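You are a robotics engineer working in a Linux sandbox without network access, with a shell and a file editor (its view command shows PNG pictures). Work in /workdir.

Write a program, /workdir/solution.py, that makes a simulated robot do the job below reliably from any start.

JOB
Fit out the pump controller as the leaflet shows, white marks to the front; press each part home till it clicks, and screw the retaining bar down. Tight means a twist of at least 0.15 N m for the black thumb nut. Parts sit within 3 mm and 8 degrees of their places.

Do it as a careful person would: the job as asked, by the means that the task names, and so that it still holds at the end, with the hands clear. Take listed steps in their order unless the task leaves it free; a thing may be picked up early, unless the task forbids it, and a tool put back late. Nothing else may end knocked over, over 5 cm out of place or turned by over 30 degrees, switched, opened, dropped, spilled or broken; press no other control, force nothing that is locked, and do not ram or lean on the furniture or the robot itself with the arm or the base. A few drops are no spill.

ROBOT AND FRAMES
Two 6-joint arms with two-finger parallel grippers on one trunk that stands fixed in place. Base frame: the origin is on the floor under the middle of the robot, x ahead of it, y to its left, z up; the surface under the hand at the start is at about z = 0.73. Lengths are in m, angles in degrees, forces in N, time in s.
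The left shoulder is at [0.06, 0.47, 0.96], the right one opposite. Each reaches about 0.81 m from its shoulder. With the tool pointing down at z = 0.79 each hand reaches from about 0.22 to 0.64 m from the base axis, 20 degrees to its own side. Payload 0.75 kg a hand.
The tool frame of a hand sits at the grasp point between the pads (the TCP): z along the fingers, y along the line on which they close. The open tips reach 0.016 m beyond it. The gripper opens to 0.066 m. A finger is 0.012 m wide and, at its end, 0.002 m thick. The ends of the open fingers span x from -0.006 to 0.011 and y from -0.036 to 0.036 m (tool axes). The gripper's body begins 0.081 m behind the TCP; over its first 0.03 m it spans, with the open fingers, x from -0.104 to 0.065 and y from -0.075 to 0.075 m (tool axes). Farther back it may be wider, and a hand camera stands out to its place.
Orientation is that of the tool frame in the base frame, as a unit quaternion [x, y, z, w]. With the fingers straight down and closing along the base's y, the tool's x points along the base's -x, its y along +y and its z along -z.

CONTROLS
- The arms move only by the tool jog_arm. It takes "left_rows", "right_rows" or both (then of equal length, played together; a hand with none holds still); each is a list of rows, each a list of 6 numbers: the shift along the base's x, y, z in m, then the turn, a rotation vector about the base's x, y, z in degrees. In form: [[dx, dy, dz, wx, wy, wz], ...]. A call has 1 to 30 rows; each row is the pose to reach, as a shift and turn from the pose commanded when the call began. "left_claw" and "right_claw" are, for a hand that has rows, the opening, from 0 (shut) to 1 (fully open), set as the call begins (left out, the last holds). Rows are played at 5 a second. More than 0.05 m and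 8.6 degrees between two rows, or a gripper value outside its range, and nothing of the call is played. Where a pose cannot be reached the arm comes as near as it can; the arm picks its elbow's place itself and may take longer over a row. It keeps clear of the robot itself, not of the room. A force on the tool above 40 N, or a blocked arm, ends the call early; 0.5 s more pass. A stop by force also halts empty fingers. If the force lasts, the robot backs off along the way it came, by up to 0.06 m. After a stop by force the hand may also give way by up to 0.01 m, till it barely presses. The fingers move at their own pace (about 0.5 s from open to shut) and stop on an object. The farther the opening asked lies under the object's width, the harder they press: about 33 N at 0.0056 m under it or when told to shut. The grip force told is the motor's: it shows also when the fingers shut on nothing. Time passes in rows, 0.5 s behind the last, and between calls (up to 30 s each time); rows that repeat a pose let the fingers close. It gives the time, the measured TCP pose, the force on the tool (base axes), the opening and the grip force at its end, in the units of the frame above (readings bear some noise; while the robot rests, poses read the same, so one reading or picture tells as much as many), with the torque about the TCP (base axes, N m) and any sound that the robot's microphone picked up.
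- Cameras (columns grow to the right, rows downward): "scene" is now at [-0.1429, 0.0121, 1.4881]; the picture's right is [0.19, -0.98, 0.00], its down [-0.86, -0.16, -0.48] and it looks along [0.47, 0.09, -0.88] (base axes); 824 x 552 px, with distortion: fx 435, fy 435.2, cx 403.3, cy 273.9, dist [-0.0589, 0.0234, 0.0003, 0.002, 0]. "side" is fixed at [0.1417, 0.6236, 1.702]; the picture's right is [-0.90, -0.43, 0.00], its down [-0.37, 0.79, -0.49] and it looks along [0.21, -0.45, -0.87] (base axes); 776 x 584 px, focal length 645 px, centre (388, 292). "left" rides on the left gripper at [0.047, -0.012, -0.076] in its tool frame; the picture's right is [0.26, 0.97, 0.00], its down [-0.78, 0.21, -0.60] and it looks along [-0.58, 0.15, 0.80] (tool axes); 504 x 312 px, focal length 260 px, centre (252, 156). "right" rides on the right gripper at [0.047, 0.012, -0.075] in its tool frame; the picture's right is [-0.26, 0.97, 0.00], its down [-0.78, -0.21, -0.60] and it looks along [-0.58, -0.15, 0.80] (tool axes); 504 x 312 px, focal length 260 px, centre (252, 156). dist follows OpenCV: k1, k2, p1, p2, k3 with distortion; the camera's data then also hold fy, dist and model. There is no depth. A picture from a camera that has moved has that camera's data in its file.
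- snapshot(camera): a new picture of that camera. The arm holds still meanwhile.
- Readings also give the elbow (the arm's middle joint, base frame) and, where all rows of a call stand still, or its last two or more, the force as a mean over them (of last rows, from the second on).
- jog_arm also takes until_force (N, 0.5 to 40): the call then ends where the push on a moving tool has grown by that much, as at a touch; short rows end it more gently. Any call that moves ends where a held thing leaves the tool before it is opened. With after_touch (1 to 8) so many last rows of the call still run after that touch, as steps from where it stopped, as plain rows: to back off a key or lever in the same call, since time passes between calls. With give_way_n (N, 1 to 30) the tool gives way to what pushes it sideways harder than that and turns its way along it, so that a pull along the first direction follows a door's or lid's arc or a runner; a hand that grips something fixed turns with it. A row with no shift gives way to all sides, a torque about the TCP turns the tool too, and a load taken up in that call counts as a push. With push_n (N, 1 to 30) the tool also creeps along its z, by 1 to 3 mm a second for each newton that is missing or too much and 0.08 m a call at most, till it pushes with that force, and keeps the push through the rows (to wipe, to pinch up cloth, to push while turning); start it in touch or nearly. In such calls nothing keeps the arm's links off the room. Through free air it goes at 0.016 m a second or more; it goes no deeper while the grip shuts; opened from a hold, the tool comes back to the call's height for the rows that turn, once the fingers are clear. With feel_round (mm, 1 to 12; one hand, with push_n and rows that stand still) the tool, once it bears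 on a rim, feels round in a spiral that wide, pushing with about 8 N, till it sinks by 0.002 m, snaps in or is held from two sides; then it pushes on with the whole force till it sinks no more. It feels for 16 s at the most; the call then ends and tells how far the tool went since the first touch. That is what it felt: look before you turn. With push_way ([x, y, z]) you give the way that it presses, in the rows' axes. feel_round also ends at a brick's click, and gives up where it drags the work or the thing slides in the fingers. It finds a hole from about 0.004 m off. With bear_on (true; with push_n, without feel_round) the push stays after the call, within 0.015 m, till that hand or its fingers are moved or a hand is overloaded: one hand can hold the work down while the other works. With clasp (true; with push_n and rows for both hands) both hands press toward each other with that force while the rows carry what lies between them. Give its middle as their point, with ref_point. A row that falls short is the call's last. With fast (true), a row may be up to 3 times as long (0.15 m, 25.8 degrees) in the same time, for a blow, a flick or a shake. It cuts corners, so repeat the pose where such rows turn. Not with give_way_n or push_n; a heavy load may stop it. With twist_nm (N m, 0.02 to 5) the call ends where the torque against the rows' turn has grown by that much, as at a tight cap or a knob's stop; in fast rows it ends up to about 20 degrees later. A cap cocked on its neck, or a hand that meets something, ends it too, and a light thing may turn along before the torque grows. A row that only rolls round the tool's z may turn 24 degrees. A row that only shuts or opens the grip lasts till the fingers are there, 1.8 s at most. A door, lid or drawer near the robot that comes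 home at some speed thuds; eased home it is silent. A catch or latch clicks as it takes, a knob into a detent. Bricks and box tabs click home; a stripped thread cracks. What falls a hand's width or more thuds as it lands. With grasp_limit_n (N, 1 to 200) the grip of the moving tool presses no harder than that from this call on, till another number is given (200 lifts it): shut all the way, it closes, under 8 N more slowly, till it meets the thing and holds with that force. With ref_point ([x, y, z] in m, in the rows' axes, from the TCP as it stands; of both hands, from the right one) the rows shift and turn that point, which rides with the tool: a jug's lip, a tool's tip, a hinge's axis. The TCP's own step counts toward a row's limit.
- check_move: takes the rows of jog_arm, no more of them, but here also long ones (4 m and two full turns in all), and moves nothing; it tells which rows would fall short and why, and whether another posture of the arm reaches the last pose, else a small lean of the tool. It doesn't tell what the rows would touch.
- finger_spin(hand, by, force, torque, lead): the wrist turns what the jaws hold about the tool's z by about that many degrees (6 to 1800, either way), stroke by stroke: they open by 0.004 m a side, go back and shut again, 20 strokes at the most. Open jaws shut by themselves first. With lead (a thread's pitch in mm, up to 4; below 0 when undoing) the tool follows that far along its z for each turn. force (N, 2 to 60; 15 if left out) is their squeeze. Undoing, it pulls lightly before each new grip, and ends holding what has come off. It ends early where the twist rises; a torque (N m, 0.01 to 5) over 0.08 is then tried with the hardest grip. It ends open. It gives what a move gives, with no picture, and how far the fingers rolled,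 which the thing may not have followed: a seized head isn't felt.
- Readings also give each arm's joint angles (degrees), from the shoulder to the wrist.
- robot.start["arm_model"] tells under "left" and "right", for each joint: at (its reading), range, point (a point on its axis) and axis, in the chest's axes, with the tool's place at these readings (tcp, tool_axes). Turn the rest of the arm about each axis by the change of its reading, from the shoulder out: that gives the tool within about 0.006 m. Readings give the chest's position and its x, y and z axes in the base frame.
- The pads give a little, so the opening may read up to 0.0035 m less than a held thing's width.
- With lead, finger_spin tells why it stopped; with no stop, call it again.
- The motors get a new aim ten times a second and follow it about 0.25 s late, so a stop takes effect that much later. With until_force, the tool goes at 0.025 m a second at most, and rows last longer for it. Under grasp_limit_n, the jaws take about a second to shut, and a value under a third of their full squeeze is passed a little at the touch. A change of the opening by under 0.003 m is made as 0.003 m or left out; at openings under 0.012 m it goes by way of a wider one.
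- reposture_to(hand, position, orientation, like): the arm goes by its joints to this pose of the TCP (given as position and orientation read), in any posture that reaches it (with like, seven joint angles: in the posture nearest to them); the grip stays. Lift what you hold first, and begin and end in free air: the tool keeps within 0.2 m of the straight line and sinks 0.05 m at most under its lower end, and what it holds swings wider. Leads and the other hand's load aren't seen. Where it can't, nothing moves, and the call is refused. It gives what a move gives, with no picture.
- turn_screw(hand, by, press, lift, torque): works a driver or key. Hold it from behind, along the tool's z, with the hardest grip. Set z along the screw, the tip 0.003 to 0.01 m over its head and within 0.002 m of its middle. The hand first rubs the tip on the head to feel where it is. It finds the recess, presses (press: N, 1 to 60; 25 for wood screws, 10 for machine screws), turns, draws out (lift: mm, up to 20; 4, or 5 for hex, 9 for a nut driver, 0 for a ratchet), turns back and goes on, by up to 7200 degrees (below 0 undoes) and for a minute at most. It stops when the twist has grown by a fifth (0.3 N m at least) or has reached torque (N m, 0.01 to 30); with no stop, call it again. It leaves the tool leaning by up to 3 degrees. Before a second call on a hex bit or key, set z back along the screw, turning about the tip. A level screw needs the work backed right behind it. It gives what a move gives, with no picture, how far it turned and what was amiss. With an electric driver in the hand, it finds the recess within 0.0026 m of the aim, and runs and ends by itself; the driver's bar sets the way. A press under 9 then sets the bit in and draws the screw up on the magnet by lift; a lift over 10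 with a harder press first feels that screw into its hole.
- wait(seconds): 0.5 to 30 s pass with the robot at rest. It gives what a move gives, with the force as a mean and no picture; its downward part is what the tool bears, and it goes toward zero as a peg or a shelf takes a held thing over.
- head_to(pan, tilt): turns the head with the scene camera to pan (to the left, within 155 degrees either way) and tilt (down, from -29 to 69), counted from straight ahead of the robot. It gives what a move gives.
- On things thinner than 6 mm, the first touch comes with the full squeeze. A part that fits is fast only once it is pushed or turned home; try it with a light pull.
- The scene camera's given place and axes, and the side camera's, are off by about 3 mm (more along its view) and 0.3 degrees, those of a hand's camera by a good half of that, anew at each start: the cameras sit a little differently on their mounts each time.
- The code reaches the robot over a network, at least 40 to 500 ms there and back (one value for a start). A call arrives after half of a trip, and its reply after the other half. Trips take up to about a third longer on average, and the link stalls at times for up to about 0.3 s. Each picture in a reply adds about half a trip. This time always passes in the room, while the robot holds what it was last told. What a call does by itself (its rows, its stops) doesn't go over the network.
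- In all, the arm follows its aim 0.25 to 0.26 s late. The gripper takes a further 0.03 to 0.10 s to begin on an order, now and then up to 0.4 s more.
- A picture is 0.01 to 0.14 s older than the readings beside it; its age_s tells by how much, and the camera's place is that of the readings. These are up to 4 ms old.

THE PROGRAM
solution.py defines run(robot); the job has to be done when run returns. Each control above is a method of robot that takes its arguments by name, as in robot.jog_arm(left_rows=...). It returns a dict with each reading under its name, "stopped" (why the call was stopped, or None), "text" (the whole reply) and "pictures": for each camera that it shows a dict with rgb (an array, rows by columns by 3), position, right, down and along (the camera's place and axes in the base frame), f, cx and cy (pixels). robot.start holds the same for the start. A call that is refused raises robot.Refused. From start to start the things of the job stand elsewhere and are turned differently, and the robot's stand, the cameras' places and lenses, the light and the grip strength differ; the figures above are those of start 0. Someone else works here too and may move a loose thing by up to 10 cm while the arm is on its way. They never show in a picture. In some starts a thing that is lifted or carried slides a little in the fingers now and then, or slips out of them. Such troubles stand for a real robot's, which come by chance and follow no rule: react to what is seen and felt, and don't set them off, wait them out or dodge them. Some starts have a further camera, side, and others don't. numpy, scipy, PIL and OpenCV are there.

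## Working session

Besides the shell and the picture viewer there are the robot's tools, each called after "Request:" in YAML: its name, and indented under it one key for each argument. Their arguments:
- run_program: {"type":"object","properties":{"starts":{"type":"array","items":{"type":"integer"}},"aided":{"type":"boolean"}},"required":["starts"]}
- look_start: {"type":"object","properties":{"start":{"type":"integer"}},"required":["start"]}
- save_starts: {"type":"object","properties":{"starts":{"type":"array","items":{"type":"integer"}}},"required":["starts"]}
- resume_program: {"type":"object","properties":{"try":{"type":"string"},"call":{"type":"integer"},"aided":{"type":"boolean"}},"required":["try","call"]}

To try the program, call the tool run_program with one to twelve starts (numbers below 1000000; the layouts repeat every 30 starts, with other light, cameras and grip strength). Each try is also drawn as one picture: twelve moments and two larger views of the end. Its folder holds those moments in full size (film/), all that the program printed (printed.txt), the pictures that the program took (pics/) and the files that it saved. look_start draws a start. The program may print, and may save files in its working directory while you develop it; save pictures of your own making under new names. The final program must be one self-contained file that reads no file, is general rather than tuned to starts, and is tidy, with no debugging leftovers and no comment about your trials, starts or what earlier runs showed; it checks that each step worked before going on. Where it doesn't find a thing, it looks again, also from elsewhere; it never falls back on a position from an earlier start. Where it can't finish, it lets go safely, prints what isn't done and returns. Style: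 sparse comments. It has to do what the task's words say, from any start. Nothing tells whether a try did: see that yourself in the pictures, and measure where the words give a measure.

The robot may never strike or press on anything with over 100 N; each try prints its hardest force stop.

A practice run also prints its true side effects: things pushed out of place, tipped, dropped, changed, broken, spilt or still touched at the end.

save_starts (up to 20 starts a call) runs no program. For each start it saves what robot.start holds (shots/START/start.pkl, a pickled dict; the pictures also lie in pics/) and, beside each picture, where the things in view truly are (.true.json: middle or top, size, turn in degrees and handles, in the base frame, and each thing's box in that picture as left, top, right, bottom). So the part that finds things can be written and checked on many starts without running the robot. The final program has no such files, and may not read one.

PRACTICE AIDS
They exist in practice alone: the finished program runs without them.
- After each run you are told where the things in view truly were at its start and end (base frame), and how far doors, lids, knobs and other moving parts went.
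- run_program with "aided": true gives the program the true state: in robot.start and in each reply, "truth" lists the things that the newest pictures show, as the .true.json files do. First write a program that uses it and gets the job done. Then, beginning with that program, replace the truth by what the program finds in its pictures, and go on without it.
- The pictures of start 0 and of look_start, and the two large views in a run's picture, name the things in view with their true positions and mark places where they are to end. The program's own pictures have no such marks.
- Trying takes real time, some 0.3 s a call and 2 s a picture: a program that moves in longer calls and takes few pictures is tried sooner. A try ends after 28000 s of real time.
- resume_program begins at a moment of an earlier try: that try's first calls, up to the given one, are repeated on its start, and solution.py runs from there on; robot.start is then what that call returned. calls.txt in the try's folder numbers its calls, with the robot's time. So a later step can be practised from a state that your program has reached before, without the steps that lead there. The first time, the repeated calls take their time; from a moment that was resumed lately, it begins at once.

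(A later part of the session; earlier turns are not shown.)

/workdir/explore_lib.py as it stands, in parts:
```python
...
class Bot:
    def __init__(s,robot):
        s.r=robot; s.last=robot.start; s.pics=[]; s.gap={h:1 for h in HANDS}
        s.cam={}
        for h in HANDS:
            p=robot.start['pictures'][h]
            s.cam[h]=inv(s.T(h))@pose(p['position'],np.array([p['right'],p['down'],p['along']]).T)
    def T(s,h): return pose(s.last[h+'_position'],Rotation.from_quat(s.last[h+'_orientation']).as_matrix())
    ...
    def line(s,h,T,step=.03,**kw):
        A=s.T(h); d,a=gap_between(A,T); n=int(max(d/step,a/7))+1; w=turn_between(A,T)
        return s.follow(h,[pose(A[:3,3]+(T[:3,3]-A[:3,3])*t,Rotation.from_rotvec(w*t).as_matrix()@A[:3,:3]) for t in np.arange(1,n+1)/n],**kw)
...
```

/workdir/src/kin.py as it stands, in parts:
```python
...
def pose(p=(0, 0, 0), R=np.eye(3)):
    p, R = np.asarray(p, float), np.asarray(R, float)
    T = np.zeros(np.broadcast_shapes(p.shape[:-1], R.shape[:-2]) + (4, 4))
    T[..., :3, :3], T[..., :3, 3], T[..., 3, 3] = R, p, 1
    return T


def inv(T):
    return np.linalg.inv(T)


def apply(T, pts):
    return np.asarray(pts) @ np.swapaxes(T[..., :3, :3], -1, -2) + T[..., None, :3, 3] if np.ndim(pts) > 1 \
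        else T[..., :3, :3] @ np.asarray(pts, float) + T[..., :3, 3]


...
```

View /workdir/v/b.png

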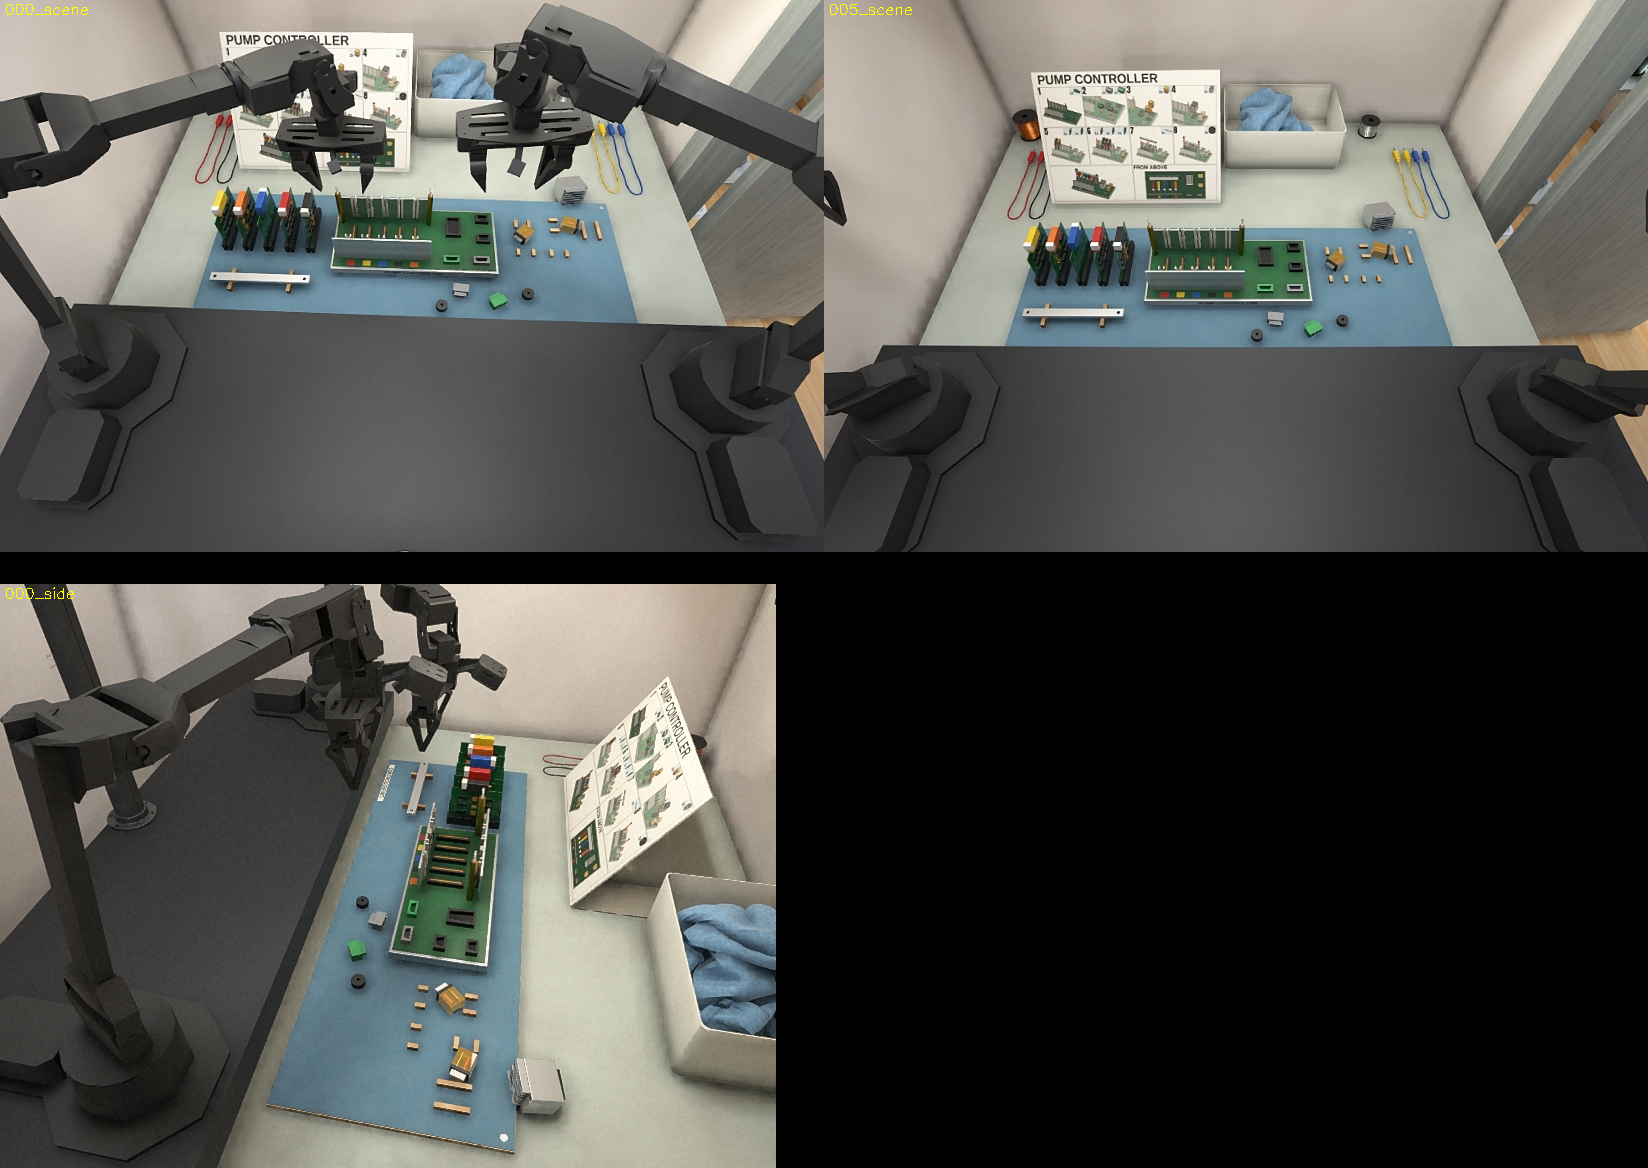

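View /workdir/v/a.png

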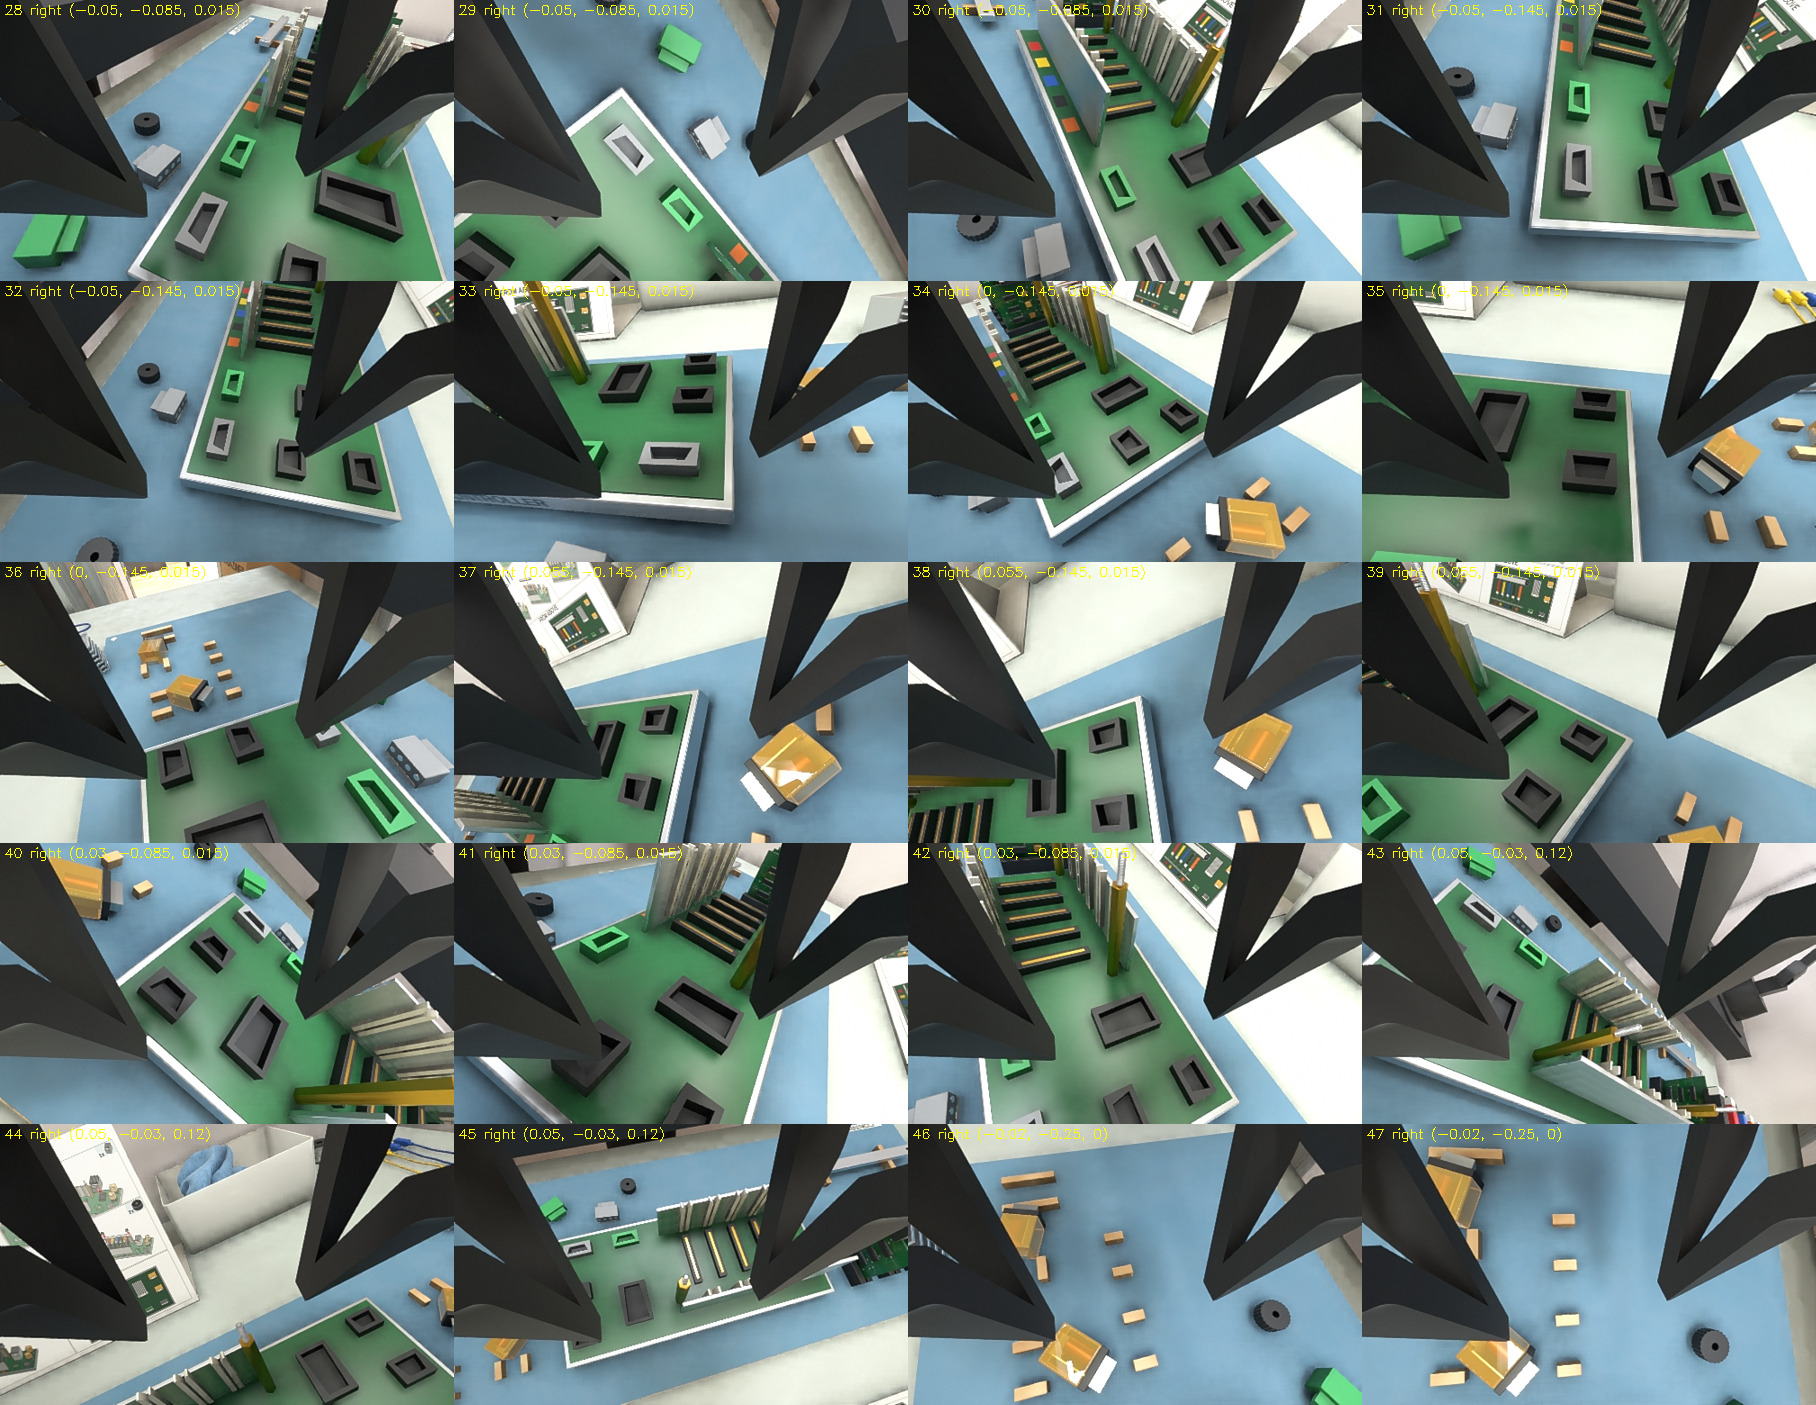

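```bash
cd /workdir; cat > crop.py <<'E'
import sys,pickle,cv2,numpy as np
# crop.py pkl out cols size  idx:x:y:w ... (x,y centre in the 180-turned picture for hand cameras)
P=pickle.load(open(sys.argv[1],'rb')); out,cols,S=sys.argv[2],int(sys.argv[3]),int(sys.argv[4])
ims=[]
for a in sys.argv[5:]:
    k,x,y,w=map(int,a.split(':')); p=P[k]; i=p['rgb'][...,::-1]
    if p['cam'] in('left','right'): i=i[::-1,::-1]
    s=S/w; M=np.array([[s,0,S/2-s*x],[0,s,S/2-s*y]])
    i=cv2.warpAffine(np.ascontiguousarray(i),M,(S,S),flags=cv2.INTER_CUBIC)
    cv2.putText(i,str(k),(4,14),0,0.45,(0,255,255),1); ims.append(i)
while len(ims)%cols: ims.append(np.zeros_like(ims[0]))
cv2.imwrite(out,np.vstack([np.hstack(ims[k:k+cols]) for k in range(0,len(ims),cols)]))
E
python3 crop.py runs/004_start9/pics.pkl v/a.png 3 560 42:230:80:180 30:230:80:180 41:270:70:160 45:300:130:180 9:340:130:160 8:100:200:180 17:250:170:220 4:430:250:1 15:230:220:200
```

```text
(no output)
```

View /workdir/v/a.png

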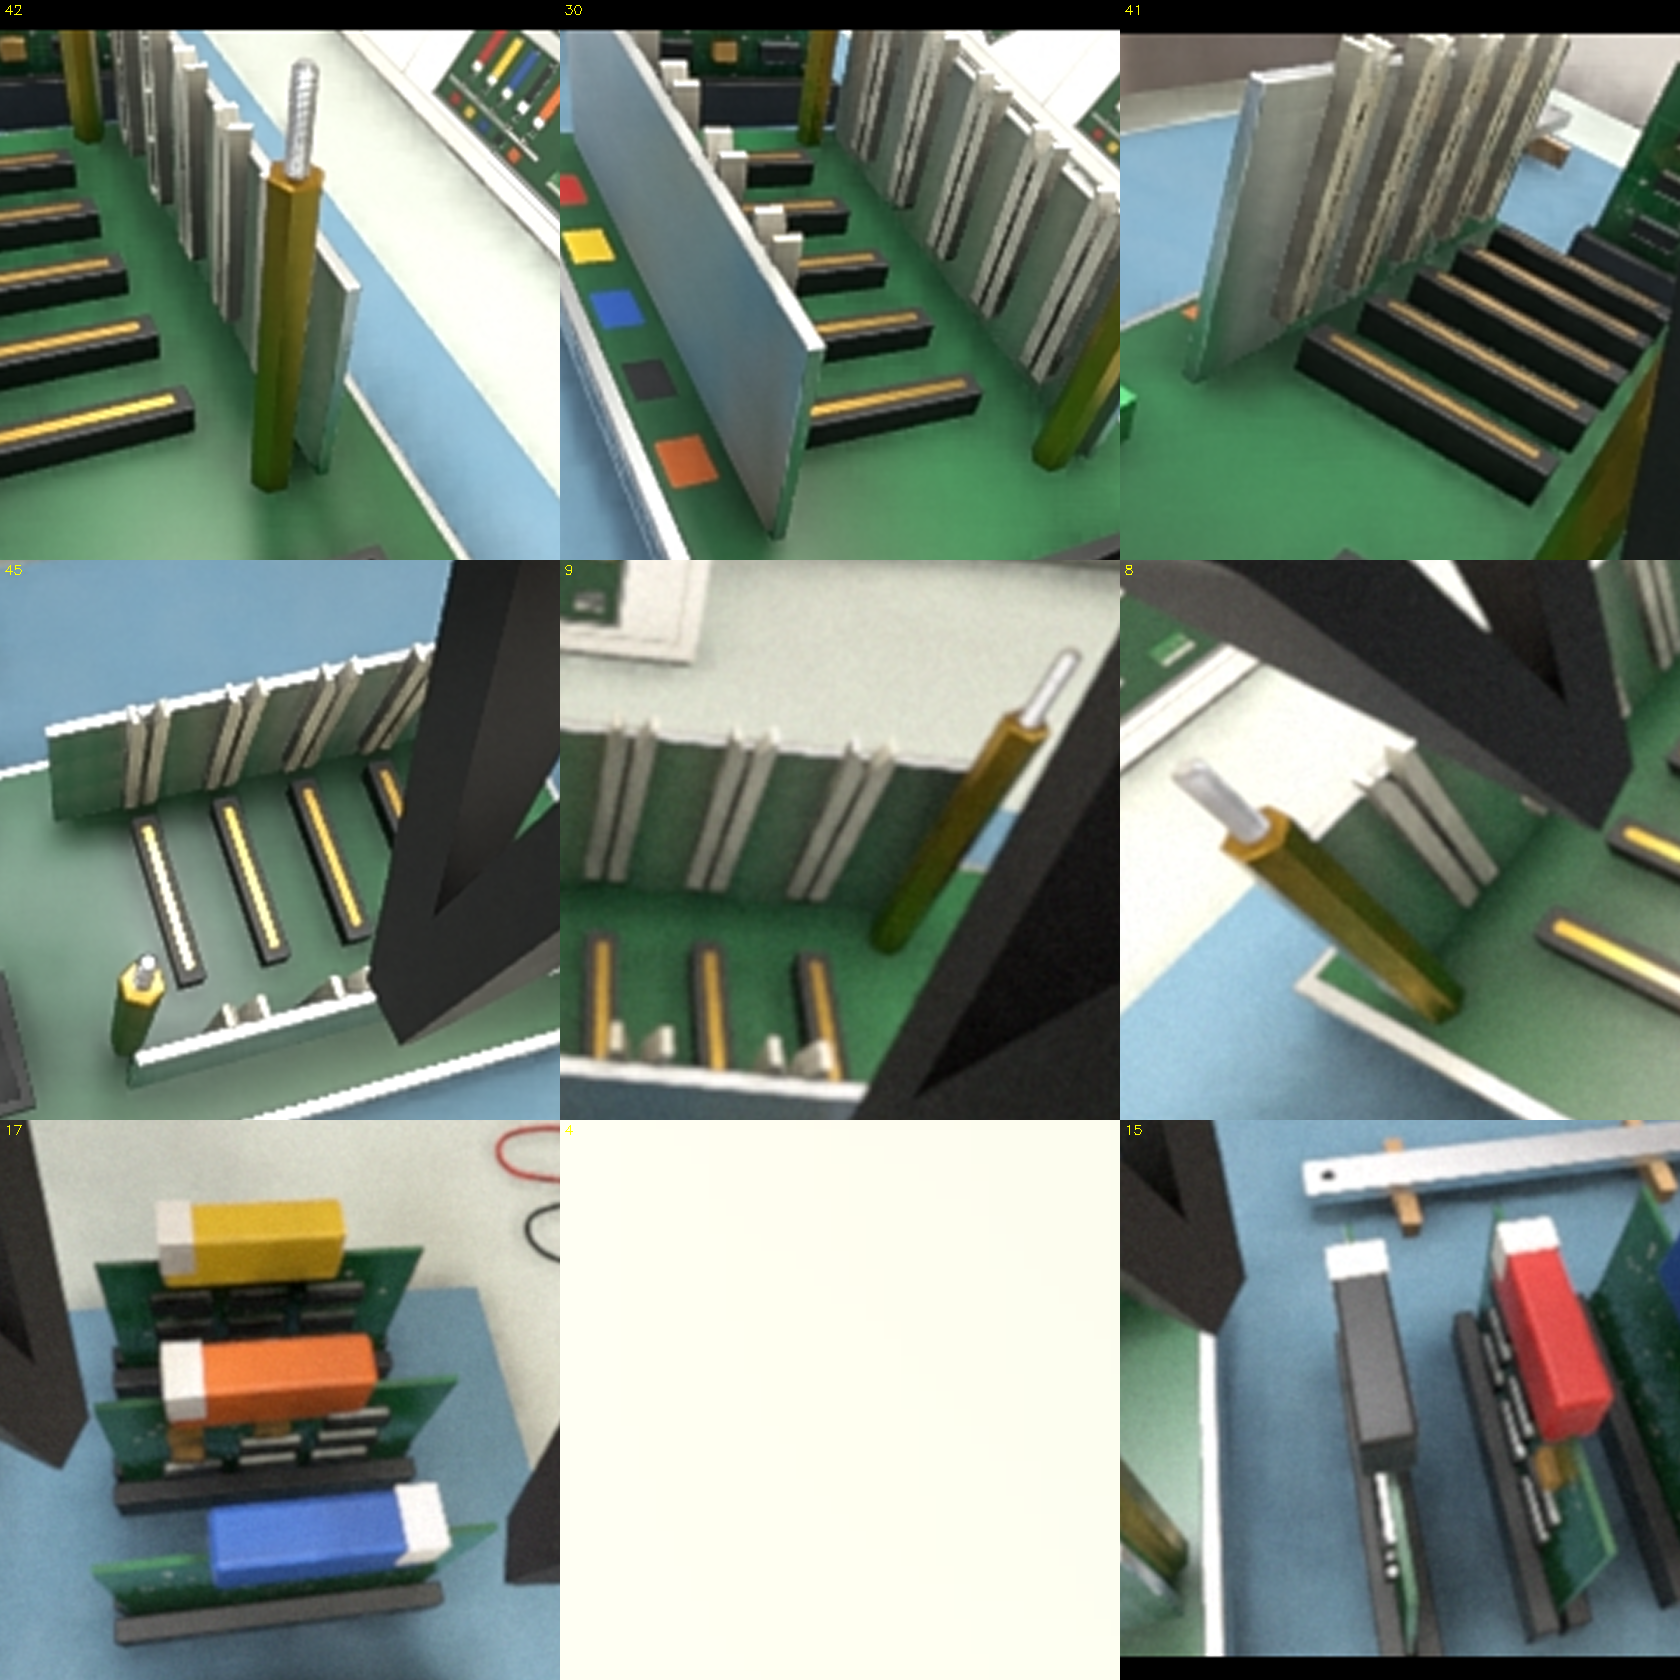

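```bash
cd /workdir; cat > ortho.py <<'E'
import sys; sys.path.insert(0,'src')
from kin import *
import pickle
def campose(p): return pose(p['position'],np.array([p['right'],p['down'],p['along']]).T)
def proj(p,C,P):
    q=apply(inv(C),P); u=q[:,:2]/q[:,2:]
    if 'dist' in p:
        k1,k2,p1,p2,k3=p['dist']; x,y=u.T; r=x*x+y*y; g=1+k1*r+k2*r*r+k3*r**3
        u=np.stack([x*g+2*p1*x*y+p2*(r+2*x*x),y*g+p1*(r+2*y*y)+2*p2*x*y],1)
    return u*[p['f'],p.get('fy',p['f'])]+[p['cx']-.5,p['cy']-.5]
def ortho(p,C,o,ax,ay,xr,yr,res,step=.01):
    # columns along ax, rows along ay; labels are coordinates along those axes (mm)
    a=np.arange(xr[0],xr[1],res*np.sign(xr[1]-xr[0])); b=np.arange(yr[0],yr[1],res*np.sign(yr[1]-yr[0]))
    P=np.array(o)+a[None,:,None]*np.array(ax)+b[:,None,None]*np.array(ay)
    u=proj(p,C,P.reshape(-1,3)).reshape(len(b),len(a),2).astype('f4')
    im=cv2.remap(np.ascontiguousarray(p['rgb'][...,::-1]),u[...,0],u[...,1],cv2.INTER_CUBIC)
    ov=im.copy()
    for v in np.arange(np.ceil(min(xr)/step),max(xr)/step)*step:
        k=int(np.argmin(abs(a-v))); cv2.line(ov,(k,0),(k,len(b)),(255,0,255),1); cv2.putText(im,f'{v*1000:.0f}',(k-10,12),0,.38,(0,0,255),1)
    for v in np.arange(np.ceil(min(yr)/step),max(yr)/step)*step:
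        k=int(np.argmin(abs(b-v))); cv2.line(ov,(0,k),(len(a),k),(255,0,255),1); cv2.putText(im,f'{v*1000:.0f}',(0,k+4),0,.38,(0,0,255),1)
    return cv2.addWeighted(im,.75,ov,.25,0)
if __name__=='__main__':
    P=pickle.load(open('runs/004_start9/pics.pkl','rb')); p=P[0]
    cv2.imwrite('v/a.png',ortho(p,campose(p),[.392,0,.74+.014],Y,X,(.2,-.45),(.16,-.12),.0004,.02))
E
python3 ortho.py
```

```text
(no output)
```

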